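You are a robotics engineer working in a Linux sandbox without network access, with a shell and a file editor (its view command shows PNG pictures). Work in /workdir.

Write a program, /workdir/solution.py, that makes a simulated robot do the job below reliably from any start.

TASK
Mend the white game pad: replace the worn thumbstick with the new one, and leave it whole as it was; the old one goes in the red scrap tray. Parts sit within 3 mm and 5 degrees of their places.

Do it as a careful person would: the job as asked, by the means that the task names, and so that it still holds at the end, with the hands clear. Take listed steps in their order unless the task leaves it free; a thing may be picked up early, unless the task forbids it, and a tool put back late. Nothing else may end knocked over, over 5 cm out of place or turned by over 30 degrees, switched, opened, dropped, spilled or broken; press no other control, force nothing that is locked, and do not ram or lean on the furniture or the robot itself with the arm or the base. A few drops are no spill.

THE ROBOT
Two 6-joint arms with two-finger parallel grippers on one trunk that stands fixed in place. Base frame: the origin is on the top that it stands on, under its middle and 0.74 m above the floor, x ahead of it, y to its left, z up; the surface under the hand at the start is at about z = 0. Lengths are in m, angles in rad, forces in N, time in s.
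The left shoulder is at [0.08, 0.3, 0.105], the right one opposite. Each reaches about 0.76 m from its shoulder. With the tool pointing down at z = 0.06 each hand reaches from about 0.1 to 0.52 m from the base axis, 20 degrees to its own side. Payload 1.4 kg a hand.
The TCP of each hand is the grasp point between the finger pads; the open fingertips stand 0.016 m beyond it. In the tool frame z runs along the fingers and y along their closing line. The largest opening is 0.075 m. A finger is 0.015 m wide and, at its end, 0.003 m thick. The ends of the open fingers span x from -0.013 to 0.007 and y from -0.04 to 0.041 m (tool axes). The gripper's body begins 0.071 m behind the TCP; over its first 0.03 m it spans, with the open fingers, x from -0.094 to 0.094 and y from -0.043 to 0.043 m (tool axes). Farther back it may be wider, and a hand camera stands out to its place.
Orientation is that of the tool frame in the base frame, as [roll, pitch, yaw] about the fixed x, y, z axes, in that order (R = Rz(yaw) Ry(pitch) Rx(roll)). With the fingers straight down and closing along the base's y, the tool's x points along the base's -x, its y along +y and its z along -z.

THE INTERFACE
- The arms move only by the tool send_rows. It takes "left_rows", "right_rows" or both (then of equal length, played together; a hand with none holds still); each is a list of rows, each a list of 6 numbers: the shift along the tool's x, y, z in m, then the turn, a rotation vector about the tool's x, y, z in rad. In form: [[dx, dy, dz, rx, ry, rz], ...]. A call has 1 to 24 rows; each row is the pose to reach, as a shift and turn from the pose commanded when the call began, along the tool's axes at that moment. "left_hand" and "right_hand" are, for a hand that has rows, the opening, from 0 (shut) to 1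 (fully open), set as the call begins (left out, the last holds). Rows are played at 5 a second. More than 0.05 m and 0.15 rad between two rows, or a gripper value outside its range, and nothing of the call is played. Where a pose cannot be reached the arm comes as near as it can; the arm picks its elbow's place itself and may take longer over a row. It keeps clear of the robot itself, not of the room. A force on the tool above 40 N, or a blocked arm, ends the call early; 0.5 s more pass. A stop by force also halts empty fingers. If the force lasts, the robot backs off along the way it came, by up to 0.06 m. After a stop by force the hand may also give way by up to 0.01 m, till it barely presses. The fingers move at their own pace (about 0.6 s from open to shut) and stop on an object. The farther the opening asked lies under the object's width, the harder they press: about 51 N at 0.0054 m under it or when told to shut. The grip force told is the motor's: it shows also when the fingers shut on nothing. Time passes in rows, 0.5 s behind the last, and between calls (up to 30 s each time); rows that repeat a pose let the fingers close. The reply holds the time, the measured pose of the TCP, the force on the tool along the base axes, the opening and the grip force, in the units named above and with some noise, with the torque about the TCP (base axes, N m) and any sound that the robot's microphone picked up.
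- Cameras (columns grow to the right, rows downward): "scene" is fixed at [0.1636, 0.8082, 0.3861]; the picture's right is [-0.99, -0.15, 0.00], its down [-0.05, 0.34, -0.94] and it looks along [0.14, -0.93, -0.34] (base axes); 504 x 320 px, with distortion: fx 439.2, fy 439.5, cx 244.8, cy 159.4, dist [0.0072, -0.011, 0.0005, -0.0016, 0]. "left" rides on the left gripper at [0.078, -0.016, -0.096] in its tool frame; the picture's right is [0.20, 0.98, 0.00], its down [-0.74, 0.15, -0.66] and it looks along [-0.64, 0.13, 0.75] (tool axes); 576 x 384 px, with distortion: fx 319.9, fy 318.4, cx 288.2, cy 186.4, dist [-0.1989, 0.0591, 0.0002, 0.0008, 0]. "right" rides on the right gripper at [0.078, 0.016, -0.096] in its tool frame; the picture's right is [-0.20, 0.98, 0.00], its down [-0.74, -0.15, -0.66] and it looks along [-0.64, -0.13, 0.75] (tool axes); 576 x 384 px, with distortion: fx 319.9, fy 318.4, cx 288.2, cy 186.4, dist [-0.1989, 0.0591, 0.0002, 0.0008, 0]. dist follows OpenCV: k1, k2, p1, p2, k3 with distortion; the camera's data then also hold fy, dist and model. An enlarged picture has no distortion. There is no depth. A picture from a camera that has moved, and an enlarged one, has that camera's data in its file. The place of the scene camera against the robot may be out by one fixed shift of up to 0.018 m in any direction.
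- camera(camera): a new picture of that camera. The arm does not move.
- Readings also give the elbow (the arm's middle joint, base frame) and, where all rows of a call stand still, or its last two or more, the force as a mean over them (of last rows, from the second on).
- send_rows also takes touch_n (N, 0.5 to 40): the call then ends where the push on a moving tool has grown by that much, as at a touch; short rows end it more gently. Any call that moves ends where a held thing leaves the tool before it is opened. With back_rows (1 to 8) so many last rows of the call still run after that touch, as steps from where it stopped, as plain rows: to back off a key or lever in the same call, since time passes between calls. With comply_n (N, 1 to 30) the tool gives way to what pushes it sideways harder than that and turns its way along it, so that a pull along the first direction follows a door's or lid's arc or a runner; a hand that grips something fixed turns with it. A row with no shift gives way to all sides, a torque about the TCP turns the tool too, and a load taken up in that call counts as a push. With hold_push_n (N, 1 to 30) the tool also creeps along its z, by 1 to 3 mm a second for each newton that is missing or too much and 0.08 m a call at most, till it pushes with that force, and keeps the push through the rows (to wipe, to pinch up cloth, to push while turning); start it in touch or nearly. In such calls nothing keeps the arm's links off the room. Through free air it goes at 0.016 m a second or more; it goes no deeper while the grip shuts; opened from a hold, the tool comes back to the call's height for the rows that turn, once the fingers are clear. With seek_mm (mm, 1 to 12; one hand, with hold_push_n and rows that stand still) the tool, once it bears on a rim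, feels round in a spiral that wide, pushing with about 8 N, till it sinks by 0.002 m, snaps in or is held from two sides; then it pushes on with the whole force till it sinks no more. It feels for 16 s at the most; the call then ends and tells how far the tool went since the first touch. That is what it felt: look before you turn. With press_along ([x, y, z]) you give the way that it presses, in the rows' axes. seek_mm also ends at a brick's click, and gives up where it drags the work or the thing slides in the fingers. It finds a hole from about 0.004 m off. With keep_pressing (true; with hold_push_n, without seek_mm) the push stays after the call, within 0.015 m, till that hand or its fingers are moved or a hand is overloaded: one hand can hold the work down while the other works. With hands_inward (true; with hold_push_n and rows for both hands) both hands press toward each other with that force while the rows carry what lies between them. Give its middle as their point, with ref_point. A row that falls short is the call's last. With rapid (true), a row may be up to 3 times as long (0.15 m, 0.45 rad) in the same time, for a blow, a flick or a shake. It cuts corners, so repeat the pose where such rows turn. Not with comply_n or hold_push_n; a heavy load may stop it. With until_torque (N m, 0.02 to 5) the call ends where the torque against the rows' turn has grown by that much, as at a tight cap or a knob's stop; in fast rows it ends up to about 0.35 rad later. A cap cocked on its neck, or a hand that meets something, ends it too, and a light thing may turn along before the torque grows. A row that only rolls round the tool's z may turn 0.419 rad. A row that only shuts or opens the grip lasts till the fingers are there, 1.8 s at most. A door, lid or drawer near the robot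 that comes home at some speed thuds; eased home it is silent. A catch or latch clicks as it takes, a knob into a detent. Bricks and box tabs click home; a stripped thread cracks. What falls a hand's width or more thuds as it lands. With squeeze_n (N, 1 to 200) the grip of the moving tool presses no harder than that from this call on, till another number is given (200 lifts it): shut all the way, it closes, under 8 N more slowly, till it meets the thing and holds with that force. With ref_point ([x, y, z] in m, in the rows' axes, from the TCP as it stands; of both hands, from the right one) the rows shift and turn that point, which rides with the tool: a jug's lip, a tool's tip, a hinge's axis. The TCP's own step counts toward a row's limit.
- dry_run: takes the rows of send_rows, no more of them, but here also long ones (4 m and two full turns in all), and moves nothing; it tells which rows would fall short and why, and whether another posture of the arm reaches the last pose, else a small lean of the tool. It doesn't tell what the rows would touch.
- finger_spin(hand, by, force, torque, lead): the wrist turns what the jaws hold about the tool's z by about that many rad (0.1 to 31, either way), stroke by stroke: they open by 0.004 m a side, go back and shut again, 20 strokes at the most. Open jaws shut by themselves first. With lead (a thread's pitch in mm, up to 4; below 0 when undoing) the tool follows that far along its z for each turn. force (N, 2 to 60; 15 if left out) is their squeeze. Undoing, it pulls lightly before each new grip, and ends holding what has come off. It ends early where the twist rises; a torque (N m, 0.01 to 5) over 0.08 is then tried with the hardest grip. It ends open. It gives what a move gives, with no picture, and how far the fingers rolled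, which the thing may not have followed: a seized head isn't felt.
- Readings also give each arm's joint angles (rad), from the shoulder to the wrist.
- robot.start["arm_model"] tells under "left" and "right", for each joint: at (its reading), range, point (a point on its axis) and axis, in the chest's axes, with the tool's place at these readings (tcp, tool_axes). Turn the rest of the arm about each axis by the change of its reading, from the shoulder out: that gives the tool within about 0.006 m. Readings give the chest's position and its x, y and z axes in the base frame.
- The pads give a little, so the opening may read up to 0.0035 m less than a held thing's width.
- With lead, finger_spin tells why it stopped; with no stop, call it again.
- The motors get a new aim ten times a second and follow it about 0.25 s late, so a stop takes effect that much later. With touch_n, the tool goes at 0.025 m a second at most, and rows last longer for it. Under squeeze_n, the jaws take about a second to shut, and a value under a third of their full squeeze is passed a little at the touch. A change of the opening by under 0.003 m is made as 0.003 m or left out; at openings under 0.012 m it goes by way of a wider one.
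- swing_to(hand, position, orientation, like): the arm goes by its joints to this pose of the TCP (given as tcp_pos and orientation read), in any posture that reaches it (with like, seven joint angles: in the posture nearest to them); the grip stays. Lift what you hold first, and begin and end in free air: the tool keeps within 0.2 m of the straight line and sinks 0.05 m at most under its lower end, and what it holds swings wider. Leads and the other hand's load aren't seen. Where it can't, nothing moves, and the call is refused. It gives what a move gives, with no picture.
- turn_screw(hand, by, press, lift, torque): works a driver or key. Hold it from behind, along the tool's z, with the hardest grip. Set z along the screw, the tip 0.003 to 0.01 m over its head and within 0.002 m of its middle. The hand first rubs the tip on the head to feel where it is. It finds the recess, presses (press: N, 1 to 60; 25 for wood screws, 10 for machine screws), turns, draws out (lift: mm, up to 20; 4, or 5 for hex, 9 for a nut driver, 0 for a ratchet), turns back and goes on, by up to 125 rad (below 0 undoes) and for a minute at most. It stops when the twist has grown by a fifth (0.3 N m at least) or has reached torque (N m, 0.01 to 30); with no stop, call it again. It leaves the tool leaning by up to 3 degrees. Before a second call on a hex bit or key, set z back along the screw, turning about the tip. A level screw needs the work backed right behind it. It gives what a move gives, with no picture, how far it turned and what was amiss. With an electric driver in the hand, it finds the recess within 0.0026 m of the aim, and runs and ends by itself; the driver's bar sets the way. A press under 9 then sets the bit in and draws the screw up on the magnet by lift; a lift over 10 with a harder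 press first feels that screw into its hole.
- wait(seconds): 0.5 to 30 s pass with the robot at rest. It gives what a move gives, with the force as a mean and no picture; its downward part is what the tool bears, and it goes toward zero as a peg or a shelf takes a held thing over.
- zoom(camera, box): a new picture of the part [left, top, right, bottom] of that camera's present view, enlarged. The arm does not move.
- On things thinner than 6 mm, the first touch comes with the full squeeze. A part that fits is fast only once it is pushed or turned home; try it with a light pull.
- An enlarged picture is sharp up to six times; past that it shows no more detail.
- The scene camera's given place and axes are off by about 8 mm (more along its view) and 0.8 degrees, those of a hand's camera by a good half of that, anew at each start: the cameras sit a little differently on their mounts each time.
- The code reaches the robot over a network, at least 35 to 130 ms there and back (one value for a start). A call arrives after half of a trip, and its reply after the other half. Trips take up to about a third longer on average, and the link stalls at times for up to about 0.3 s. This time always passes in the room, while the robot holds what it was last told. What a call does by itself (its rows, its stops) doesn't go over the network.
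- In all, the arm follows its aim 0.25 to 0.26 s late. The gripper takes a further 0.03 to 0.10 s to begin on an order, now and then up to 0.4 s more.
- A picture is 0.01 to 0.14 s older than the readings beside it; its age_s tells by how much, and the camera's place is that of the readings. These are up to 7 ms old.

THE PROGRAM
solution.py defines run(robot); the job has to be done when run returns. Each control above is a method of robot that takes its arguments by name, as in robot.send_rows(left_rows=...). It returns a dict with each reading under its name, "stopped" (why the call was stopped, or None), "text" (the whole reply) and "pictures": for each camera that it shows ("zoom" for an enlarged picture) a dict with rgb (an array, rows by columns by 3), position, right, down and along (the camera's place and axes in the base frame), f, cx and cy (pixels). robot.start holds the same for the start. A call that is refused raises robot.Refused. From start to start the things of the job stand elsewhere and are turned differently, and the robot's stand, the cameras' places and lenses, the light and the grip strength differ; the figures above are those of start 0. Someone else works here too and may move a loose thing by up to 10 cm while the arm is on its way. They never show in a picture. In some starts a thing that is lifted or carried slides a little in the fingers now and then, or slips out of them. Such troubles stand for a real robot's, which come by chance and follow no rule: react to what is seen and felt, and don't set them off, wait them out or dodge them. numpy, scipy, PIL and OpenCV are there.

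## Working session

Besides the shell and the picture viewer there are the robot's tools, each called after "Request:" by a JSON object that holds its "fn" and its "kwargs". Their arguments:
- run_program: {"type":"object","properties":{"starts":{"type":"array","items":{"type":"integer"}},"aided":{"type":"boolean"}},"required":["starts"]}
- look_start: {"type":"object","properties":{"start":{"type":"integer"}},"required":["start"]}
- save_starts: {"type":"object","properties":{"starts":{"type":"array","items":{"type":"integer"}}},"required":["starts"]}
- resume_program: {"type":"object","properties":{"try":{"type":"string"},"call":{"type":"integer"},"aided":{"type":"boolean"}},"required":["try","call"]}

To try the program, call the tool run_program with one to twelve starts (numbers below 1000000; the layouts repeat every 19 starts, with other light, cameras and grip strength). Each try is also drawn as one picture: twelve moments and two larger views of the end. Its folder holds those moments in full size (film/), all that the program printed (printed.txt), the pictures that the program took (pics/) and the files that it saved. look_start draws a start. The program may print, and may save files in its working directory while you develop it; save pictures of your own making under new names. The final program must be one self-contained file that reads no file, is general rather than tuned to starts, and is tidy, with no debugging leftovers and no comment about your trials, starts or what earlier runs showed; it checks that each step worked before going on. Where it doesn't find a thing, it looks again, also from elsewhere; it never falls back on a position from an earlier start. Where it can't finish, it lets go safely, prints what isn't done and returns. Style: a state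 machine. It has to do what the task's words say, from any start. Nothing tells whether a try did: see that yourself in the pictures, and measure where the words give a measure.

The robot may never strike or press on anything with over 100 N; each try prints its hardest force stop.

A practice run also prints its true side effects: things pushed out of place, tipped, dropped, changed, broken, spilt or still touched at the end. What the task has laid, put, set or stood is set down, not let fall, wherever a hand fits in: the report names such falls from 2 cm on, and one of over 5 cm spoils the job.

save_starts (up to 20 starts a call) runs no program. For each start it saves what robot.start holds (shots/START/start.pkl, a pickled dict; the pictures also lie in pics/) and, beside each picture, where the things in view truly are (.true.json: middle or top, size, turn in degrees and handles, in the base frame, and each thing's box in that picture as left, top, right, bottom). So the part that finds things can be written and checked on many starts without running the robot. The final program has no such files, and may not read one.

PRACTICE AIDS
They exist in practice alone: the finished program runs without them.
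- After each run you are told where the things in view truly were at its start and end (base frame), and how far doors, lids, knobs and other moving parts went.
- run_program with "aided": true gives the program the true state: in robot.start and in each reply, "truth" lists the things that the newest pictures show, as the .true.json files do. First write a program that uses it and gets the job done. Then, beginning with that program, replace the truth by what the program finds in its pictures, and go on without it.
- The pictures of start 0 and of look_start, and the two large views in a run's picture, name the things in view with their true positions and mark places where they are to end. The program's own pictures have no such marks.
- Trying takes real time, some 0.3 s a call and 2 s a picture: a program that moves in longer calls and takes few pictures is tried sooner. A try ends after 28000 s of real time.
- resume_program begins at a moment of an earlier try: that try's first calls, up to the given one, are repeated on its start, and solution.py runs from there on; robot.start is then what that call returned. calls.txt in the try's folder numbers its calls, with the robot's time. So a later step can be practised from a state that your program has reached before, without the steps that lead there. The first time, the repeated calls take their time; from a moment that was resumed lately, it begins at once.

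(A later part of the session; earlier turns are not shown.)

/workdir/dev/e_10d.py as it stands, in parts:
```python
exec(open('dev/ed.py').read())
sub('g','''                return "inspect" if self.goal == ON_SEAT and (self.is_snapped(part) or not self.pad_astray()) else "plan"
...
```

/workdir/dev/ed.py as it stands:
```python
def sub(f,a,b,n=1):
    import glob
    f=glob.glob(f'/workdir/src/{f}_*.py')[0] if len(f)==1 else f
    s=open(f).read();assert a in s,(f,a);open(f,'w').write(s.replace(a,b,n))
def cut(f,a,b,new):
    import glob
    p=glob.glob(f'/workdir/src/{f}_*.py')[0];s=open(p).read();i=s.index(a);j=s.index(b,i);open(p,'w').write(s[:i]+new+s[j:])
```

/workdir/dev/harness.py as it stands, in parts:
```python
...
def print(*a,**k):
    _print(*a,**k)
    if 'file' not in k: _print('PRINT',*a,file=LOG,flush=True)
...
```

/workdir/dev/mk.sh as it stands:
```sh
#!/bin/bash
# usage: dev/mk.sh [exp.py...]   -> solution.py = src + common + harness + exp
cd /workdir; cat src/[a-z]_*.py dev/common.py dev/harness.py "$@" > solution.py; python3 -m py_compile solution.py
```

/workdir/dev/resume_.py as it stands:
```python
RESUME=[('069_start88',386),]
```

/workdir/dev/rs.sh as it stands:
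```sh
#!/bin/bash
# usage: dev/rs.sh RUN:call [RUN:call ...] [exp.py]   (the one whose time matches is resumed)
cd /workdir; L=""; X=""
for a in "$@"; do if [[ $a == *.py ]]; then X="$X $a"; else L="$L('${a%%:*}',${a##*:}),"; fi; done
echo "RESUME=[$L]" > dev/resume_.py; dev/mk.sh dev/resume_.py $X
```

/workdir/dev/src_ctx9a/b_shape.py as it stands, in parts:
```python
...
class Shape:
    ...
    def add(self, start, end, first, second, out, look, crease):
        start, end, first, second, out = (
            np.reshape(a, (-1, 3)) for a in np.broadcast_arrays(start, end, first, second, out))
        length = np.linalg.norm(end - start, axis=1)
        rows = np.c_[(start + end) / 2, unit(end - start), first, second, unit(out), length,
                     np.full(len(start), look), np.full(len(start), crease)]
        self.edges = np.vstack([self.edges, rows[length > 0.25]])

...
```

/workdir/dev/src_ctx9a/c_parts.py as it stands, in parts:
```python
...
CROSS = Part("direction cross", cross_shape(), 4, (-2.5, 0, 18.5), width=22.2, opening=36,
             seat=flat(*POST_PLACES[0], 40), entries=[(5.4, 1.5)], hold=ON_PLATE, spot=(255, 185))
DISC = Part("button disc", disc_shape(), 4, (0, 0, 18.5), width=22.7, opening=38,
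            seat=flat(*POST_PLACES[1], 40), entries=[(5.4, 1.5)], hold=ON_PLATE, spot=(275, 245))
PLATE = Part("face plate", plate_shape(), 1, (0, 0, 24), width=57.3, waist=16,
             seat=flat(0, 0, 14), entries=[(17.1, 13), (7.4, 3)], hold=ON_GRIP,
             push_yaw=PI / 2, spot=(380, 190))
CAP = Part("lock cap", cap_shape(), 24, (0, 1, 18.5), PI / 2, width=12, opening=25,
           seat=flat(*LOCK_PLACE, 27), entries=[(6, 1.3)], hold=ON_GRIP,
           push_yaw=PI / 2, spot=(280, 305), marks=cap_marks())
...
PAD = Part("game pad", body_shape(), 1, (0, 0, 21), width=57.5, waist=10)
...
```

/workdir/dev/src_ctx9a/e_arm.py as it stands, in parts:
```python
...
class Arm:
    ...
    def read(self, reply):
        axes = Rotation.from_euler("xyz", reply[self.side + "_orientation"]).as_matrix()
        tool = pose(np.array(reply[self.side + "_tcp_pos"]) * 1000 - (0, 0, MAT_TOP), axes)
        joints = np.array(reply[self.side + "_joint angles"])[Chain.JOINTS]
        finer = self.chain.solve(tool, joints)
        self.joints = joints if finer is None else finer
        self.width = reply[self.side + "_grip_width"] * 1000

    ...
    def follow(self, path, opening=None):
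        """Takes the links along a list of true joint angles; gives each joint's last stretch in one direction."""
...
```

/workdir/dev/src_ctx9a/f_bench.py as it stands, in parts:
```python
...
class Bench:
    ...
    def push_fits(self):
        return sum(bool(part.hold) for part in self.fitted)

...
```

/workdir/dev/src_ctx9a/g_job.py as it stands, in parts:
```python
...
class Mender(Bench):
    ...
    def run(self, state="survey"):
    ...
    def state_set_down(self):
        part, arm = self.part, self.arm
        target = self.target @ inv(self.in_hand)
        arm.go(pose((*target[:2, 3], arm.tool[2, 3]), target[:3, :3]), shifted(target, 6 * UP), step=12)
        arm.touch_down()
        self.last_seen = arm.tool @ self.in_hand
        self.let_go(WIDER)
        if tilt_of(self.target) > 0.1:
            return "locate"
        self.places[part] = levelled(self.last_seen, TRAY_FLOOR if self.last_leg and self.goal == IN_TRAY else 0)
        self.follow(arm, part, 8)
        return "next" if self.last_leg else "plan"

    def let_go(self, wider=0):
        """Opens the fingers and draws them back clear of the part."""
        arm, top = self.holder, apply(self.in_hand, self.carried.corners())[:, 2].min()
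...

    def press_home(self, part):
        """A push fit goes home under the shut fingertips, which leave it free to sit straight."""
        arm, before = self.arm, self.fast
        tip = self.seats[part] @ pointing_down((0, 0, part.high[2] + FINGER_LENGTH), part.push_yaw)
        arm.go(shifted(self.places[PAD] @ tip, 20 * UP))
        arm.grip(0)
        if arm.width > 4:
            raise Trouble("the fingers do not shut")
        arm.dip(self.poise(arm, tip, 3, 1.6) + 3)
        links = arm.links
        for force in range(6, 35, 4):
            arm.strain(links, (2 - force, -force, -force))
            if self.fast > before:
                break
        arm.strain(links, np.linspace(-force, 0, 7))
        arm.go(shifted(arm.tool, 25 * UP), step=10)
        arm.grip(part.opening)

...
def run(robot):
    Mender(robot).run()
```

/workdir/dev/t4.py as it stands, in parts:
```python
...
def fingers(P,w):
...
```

```bash
cd /workdir && cat > dev/e_10e.py <<'EOF'
exec(open('dev/ed.py').read())
sub('g','''        self.follow(arm, part, 8)
        return "next" if self.last_leg else "plan"
''','''        self.follow(arm, part, 8)
        if part is PAD and self.fast < self.push_fits():
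            return "refasten"
        return "next" if self.last_leg else "plan"
''')
sub('g','''    def press_home(self, part):''','''    def state_refasten(self):
        """Something has popped loose while the pad was in the fingers."""
        for part in (PLATE, CROSS, DISC) * 2 if PLATE in self.fitted else (CAP,):
            if part in self.fitted and self.fast < self.push_fits():
                self.press_home(part)
        if self.fast < self.push_fits():
            print("A pop was heard from the game pad, and no snap when its parts were pressed.")
            self.fast = self.push_fits()
        return "next" if self.last_leg else "plan"

    def press_home(self, part):''')
EOF
python3 dev/e_10e.py; cat > dev/x_pop.py <<'EOF'
def main(m,state):
    m.fast-=1
    m.run(state)
EOF
grep -h "SET_DOWN ('game pad', 'back" runs/076_start9[2459]/log.txt
```

```text
[579] SET_DOWN ('game pad', 'back to its place') t=958 real=1291
[523] SET_DOWN ('game pad', 'back to its place') t=800 real=1138
[546] SET_DOWN ('game pad', 'back to its place') t=846 real=1216
[593] SET_DOWN ('game pad', 'back to its place') t=885 real=1229
```

View /workdir/runs/076_start95/film.png

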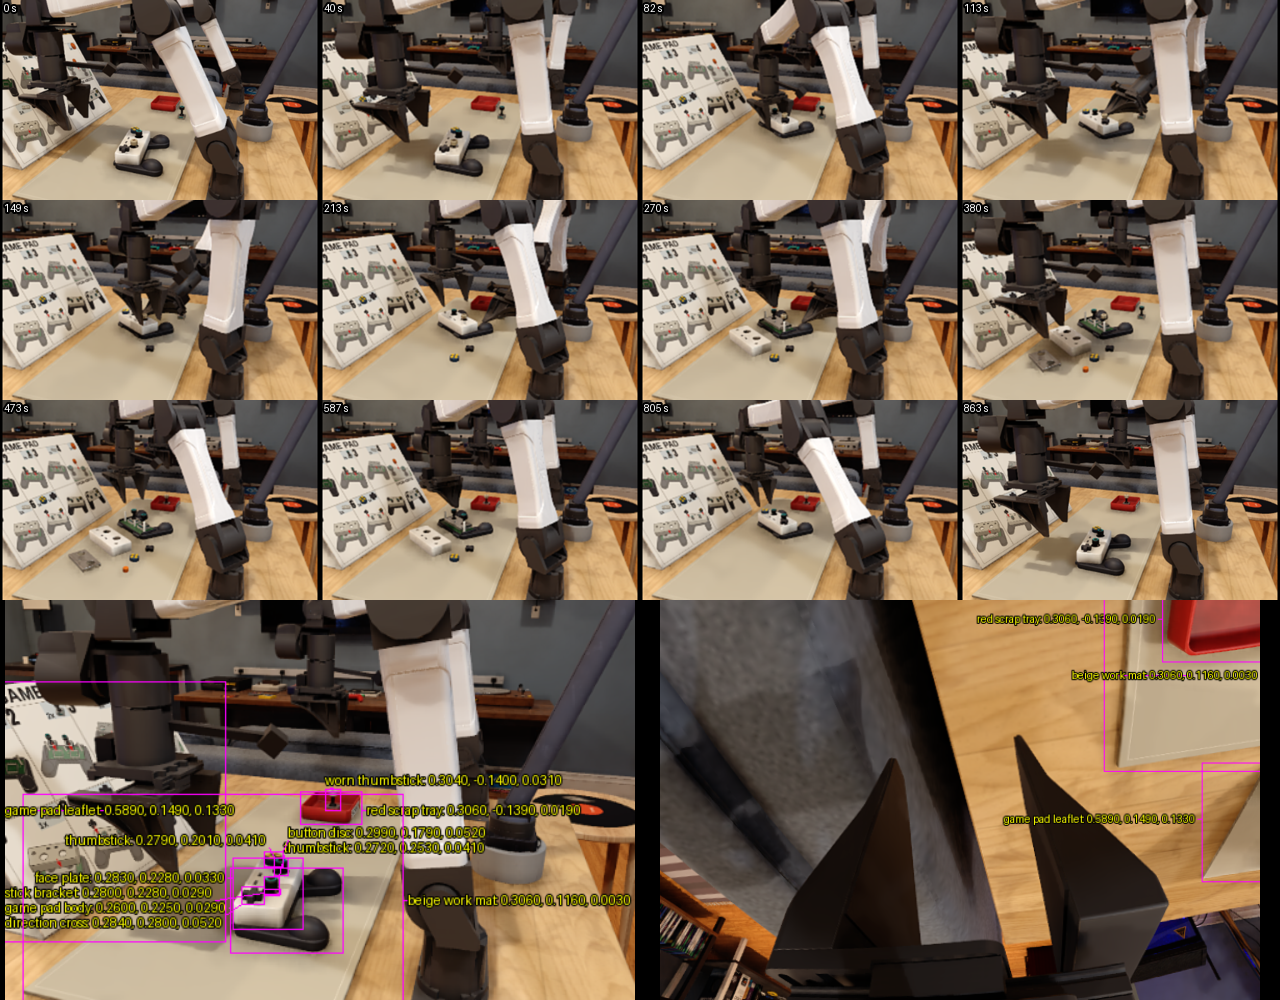

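```bash
cd /workdir && dev/rs.sh 076_start99:593 076_start94:523 dev/x_pop.py
```

```text
(no output)
```

Request:
{"fn": "resume_program", "kwargs": {"try": "076_start99", "call": 593}}

```text
start 99: the program ran to its end; ended at 1085 s after 129 calls; force stops 0; side effects: none; picture: runs/077_start99/film.png
truly, at the start (base frame, m): game pad body middle [0.404, 0.133, 0.029], turned -43.0 degrees; thumbstick middle [0.275, -0.145, 0.027], turned -90.0 degrees; thumbstick middle [0.433, 0.127, 0.041], turned -43.0 degrees; stick bracket middle [0.417, 0.148, 0.029], turned -43.0 degrees; face plate middle [0.419, 0.15, 0.033], turned -43.0 degrees; direction cross middle [0.387, 0.191, 0.051], turned -43.0 degrees; button disc middle [0.463, 0.122, 0.052], turned -43.0 degrees; worn thumbstick middle [0.395, 0.162, 0.041], turned -43.0 degrees; red scrap tray top [0.355, -0.24, 0.01], turned -90.0 degrees; red scrap tray middle [0.355, -0.24, 0.019], turned -90.0 degrees; black video plug middle [0.399, 0.5, 0.006], turned 180.0 degrees; black video plug middle [0.361, 0.5, 0.006], turned -180.0 degrees; white usb plug middle [0.436, 0.5, 0.006], turned -180.0 degrees; yellow network plug middle [0.324, 0.498, 0.007], turned 180.0 degrees; white usb plug middle [0.474, 0.5, 0.006], turned 180.0 degrees; blue usb plug middle [0.511, 0.5, 0.006], turned -180.0 degrees
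truly, at the end (base frame, m): game pad body middle [0.405, 0.129, 0.029], turned -44.0 degrees; thumbstick middle [0.398, 0.158, 0.041], turned -44.0 degrees; thumbstick middle [0.435, 0.123, 0.041], turned -44.0 degrees; stick bracket middle [0.42, 0.144, 0.029], turned -44.0 degrees; face plate middle [0.421, 0.146, 0.033], turned -44.0 degrees; direction cross middle [0.39, 0.187, 0.052], turned -44.0 degrees; button disc middle [0.464, 0.117, 0.052], turned -44.0 degrees; worn thumbstick middle [0.351, -0.238, 0.031], turned -94.0 degrees; red scrap tray top [0.356, -0.24, 0.01], turned -90.0 degrees; red scrap tray middle [0.356, -0.24, 0.019], turned -90.0 degrees; yellow network plug middle [0.324, 0.498, 0.007], turned 180.0 degrees; black video plug middle [0.361, 0.5, 0.006], turned -180.0 degrees; yellow network plug middle [0.286, 0.498, 0.007], turned -180.0 degrees; black video plug middle [0.399, 0.5, 0.006], turned 180.0 degrees; green audio plug middle [0.249, 0.498, 0.006], turned 180.0 degrees; white usb plug middle [0.436, 0.5, 0.006], turned -180.0 degrees
A pop was heard from the game pad, and no snap when its parts were pressed.
Done: game pad back to its place
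The game pad is mended.
```

```bash
cd /workdir && python3 dev/lg.py 077_start99 0 2000 -v | grep -v "^strain\|^land" | cut -c1-150 | head -70
```

```text
077_start99
resumed ('076_start99', 593)
[593] SET_DOWN t=885
from z 27.2
dip 8 z 19.9 [-7.4 3. -1.3]
from z 19.9
dip 8 z 19.8 [-9.6 3.7 1.3]
grip (91.0,) w 74.7
#602 l pad 0.72 len 82 d [-0.4 -1.6 -1. 0.2 0. -0.1]
[602] REFASTEN t=898
go left [0.5 1.3 6.5]
grip (0,) w 0.0
#607 l pad 0.67 len 85 d [1.5 3.9 0.5 0.2 0.5 0.4]
#609 l pad 0.68 len 86 d [-0.2 -0. -0.4 0.2 0.1 -0.1]
from z 59.5
dip 6.2 z 56.5 [-2.8 0.9 3.3]
grip (75,) w 75.0
grip (0,) w 0.0
#627 l pad 0.75 len 51 d [0.4 -1.2 0.8 -0.6 -0.7 -0.4]
#629 l pad 0.76 len 51 d [-0.1 0.1 -0. -0.1 -0. -0.1]
from z 68.5
dip 5.8 z 66.0 [-3.9 -1.4 5.]
grip (36,) w 36.0
go left [7.1 -4.6 2.7]
grip (0,) w 0.0
#647 l pad 0.81 len 45 d [0.6 -2.1 -1.7 0. -0.2 0.1]
#649 l pad 0.82 len 45 d [-0.8 -0.1 0. -0. -0. -0.1]
from z 66.8
dip 3.4 z 66.7 [-3. 0.7 4.5]
go left [17.5 -7.3 -0.5]
grip (38,) w 38.1
grip (0,) w 0.0
#667 l pad 0.67 len 86 d [1.1 3.6 0.6 0.7 0.8 0.3]
#669 l pad 0.67 len 86 d [-0.1 -0.2 -0.4 0.2 0.1 -0.1]
from z 58.8
dip 5.5 z 56.9 [-2.4 -0.2 3.3]
go left [-7.1 2.6 -0.2]
grip (75,) w 74.6
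grip (0,) w 0.0
#687 l pad 0.75 len 53 d [0.6 -1.2 1.3 -0.6 -0.6 -0.3]
#689 l pad 0.75 len 51 d [0.1 0.2 -0.1 -0.2 -0.1 -0.]
from z 68.6
dip 5.9 z 65.6 [-1.5 -0.1 5.9]
grip (36,) w 36.0
go left [8.2 -5.5 0.5]
grip (0,) w 0.0
#707 l pad 0.82 len 45 d [0.6 -1.1 -1.5 -0. -0.3 -0.]
from z 66.9
dip 3.5 z 67.0 [-5.2 2. 1.3]
go left [13.4 -5.4 -3.3]
grip (38,) w 38.1
PRINT A pop was heard from the game pad, and no snap when its parts were pressed.
[720] NEXT t=1078
PRINT Done: game pad back to its place
[720] PLAN t=1078 real=943
[720] FINISH t=1078
go left [17.9 -10.1 -3.7]
go left [-9.4 -0.5 4.8]
PRINT The game pad is mended.
```

```bash
cd /workdir && cat src/a_geom.py | head -60; sed -n 1,25p src/b_shape.py; python3 -m pyflakes --version 2>/dev/null; cat > dev/unused.py <<'EOF'
import ast,re,glob
s=''.join(open(f).read() for f in sorted(glob.glob('src/[a-z]_*.py')))
t=ast.parse(s);names=set()
for n in ast.walk(t):
    if isinstance(n,(ast.FunctionDef,ast.ClassDef)): names.add(n.name)
    if isinstance(n,ast.Name) and isinstance(n.ctx,ast.Store): names.add(n.id)
    if isinstance(n,ast.Attribute) and isinstance(n.ctx,ast.Store): names.add(n.attr)
    if isinstance(n,ast.arg): names.add(n.arg)
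for n in sorted(names):
    if len(re.findall(r'\b'+n+r'\b',s))<2 and not (n.startswith('state_') and f'"{n[6:]}"' in s): print('unused',n)
EOF
python3 dev/unused.py
```

```text
import functools
import itertools

import cv2
import numpy as np
from scipy.spatial import ConvexHull
from scipy.spatial.transform import Rotation

# --------------------------------------------------------------------------
# Geometry.  Lengths are in mm, angles in rad, poses are 4 x 4 matrices.
# --------------------------------------------------------------------------
PI = np.pi
DEG = PI / 180
UP = np.array([0.0, 0.0, 1.0])


def rot(vector):
    return cv2.Rodrigues(np.asarray(vector, float))[0]


def rotvec(matrix):
    return Rotation.from_matrix(matrix[:3, :3]).as_rotvec()


def pose(position=(0, 0, 0), rotation=None):
    result = np.eye(4)
    result[:3, 3] = position
    if rotation is not None:
        result[:3, :3] = rotation
    return result


def flat(x, y, z, yaw=0.0):
    return pose((x, y, z), rot((0, 0, yaw)))


def pointing_down(position, yaw=0.0):
    """The tool straight down; at yaw 0 its camera stands on the side of -x."""
    return pose(position, rot((0, 0, yaw)) @ np.diag([-1.0, 1.0, -1.0]))


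def inv(frame):
    return pose(-frame[:3, :3].T @ frame[:3, 3], frame[:3, :3].T)


def apply(frame, points):
    return np.asarray(points, float) @ frame[:3, :3].T + frame[:3, 3]


def twist(frame):
    return np.r_[frame[:3, 3], rotvec(frame)]


def from_twist(values):
    return pose(values[:3], rot(values[3:6]))


def shifted(frame, shift):
    return pose(frame[:3, 3] + shift, frame[:3, :3])

# --------------------------------------------------------------------------
# Edge models: outlines are lofted into solids whose contours can be drawn
# for any point of view.
# --------------------------------------------------------------------------
ANY, DARK, LIGHT, TEAL, YELLOW, BLUE, ORANGE, GREEN, RED = range(9)


def circle(radius, x=0.0, y=0.0, count=40):
    angles = np.arange(count) * 2 * PI / count
    normals = np.c_[np.cos(angles), np.sin(angles)]
    return normals * radius + (x, y), normals


def polygon(corners, radii, step=1.5):
    """Points and outward normals of a counter-clockwise polygon with round corners."""
    corners = np.asarray(corners, float)
    arcs = []
    for i, radius in enumerate(np.broadcast_to(radii, len(corners))):
        before = unit(corners[i] - corners[i - 1])
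        after = unit(corners[(i + 1) % len(corners)] - corners[i])
        turn = np.arctan2(before[0] * after[1] - before[1] * after[0], before @ after)
        count = int(abs(turn) / 0.25) + 2
        angles = np.arctan2(-before[0], before[1]) + np.linspace(0, turn, count)
        normals = np.c_[np.cos(angles), np.sin(angles)]
        first = corners[i] - before * radius * np.tan(abs(turn) / 2)
unused __add__
```

```bash
cd /workdir && python3 - <<'EOF'
p='src/a_geom.py';s=open(p).read()
open(p,'w').write('''"""Mends the game pad: takes it apart, swaps the worn thumbstick for the new one, and puts it together again.

Things are found by fitting edge models to the pictures of the hand cameras.  The left hand does the fine work; the
right one holds the pad down while a push fit is pulled off.  The state machine is `Mender`, at the end of the file.
"""
'''+s)
EOF
dev/mk.sh && rm -rf dev/src_ctx9b && cp -r src dev/src_ctx9b; awk 'length>120{print FILENAME": "FNR}' src/*.py
```

```text
(no output)
```

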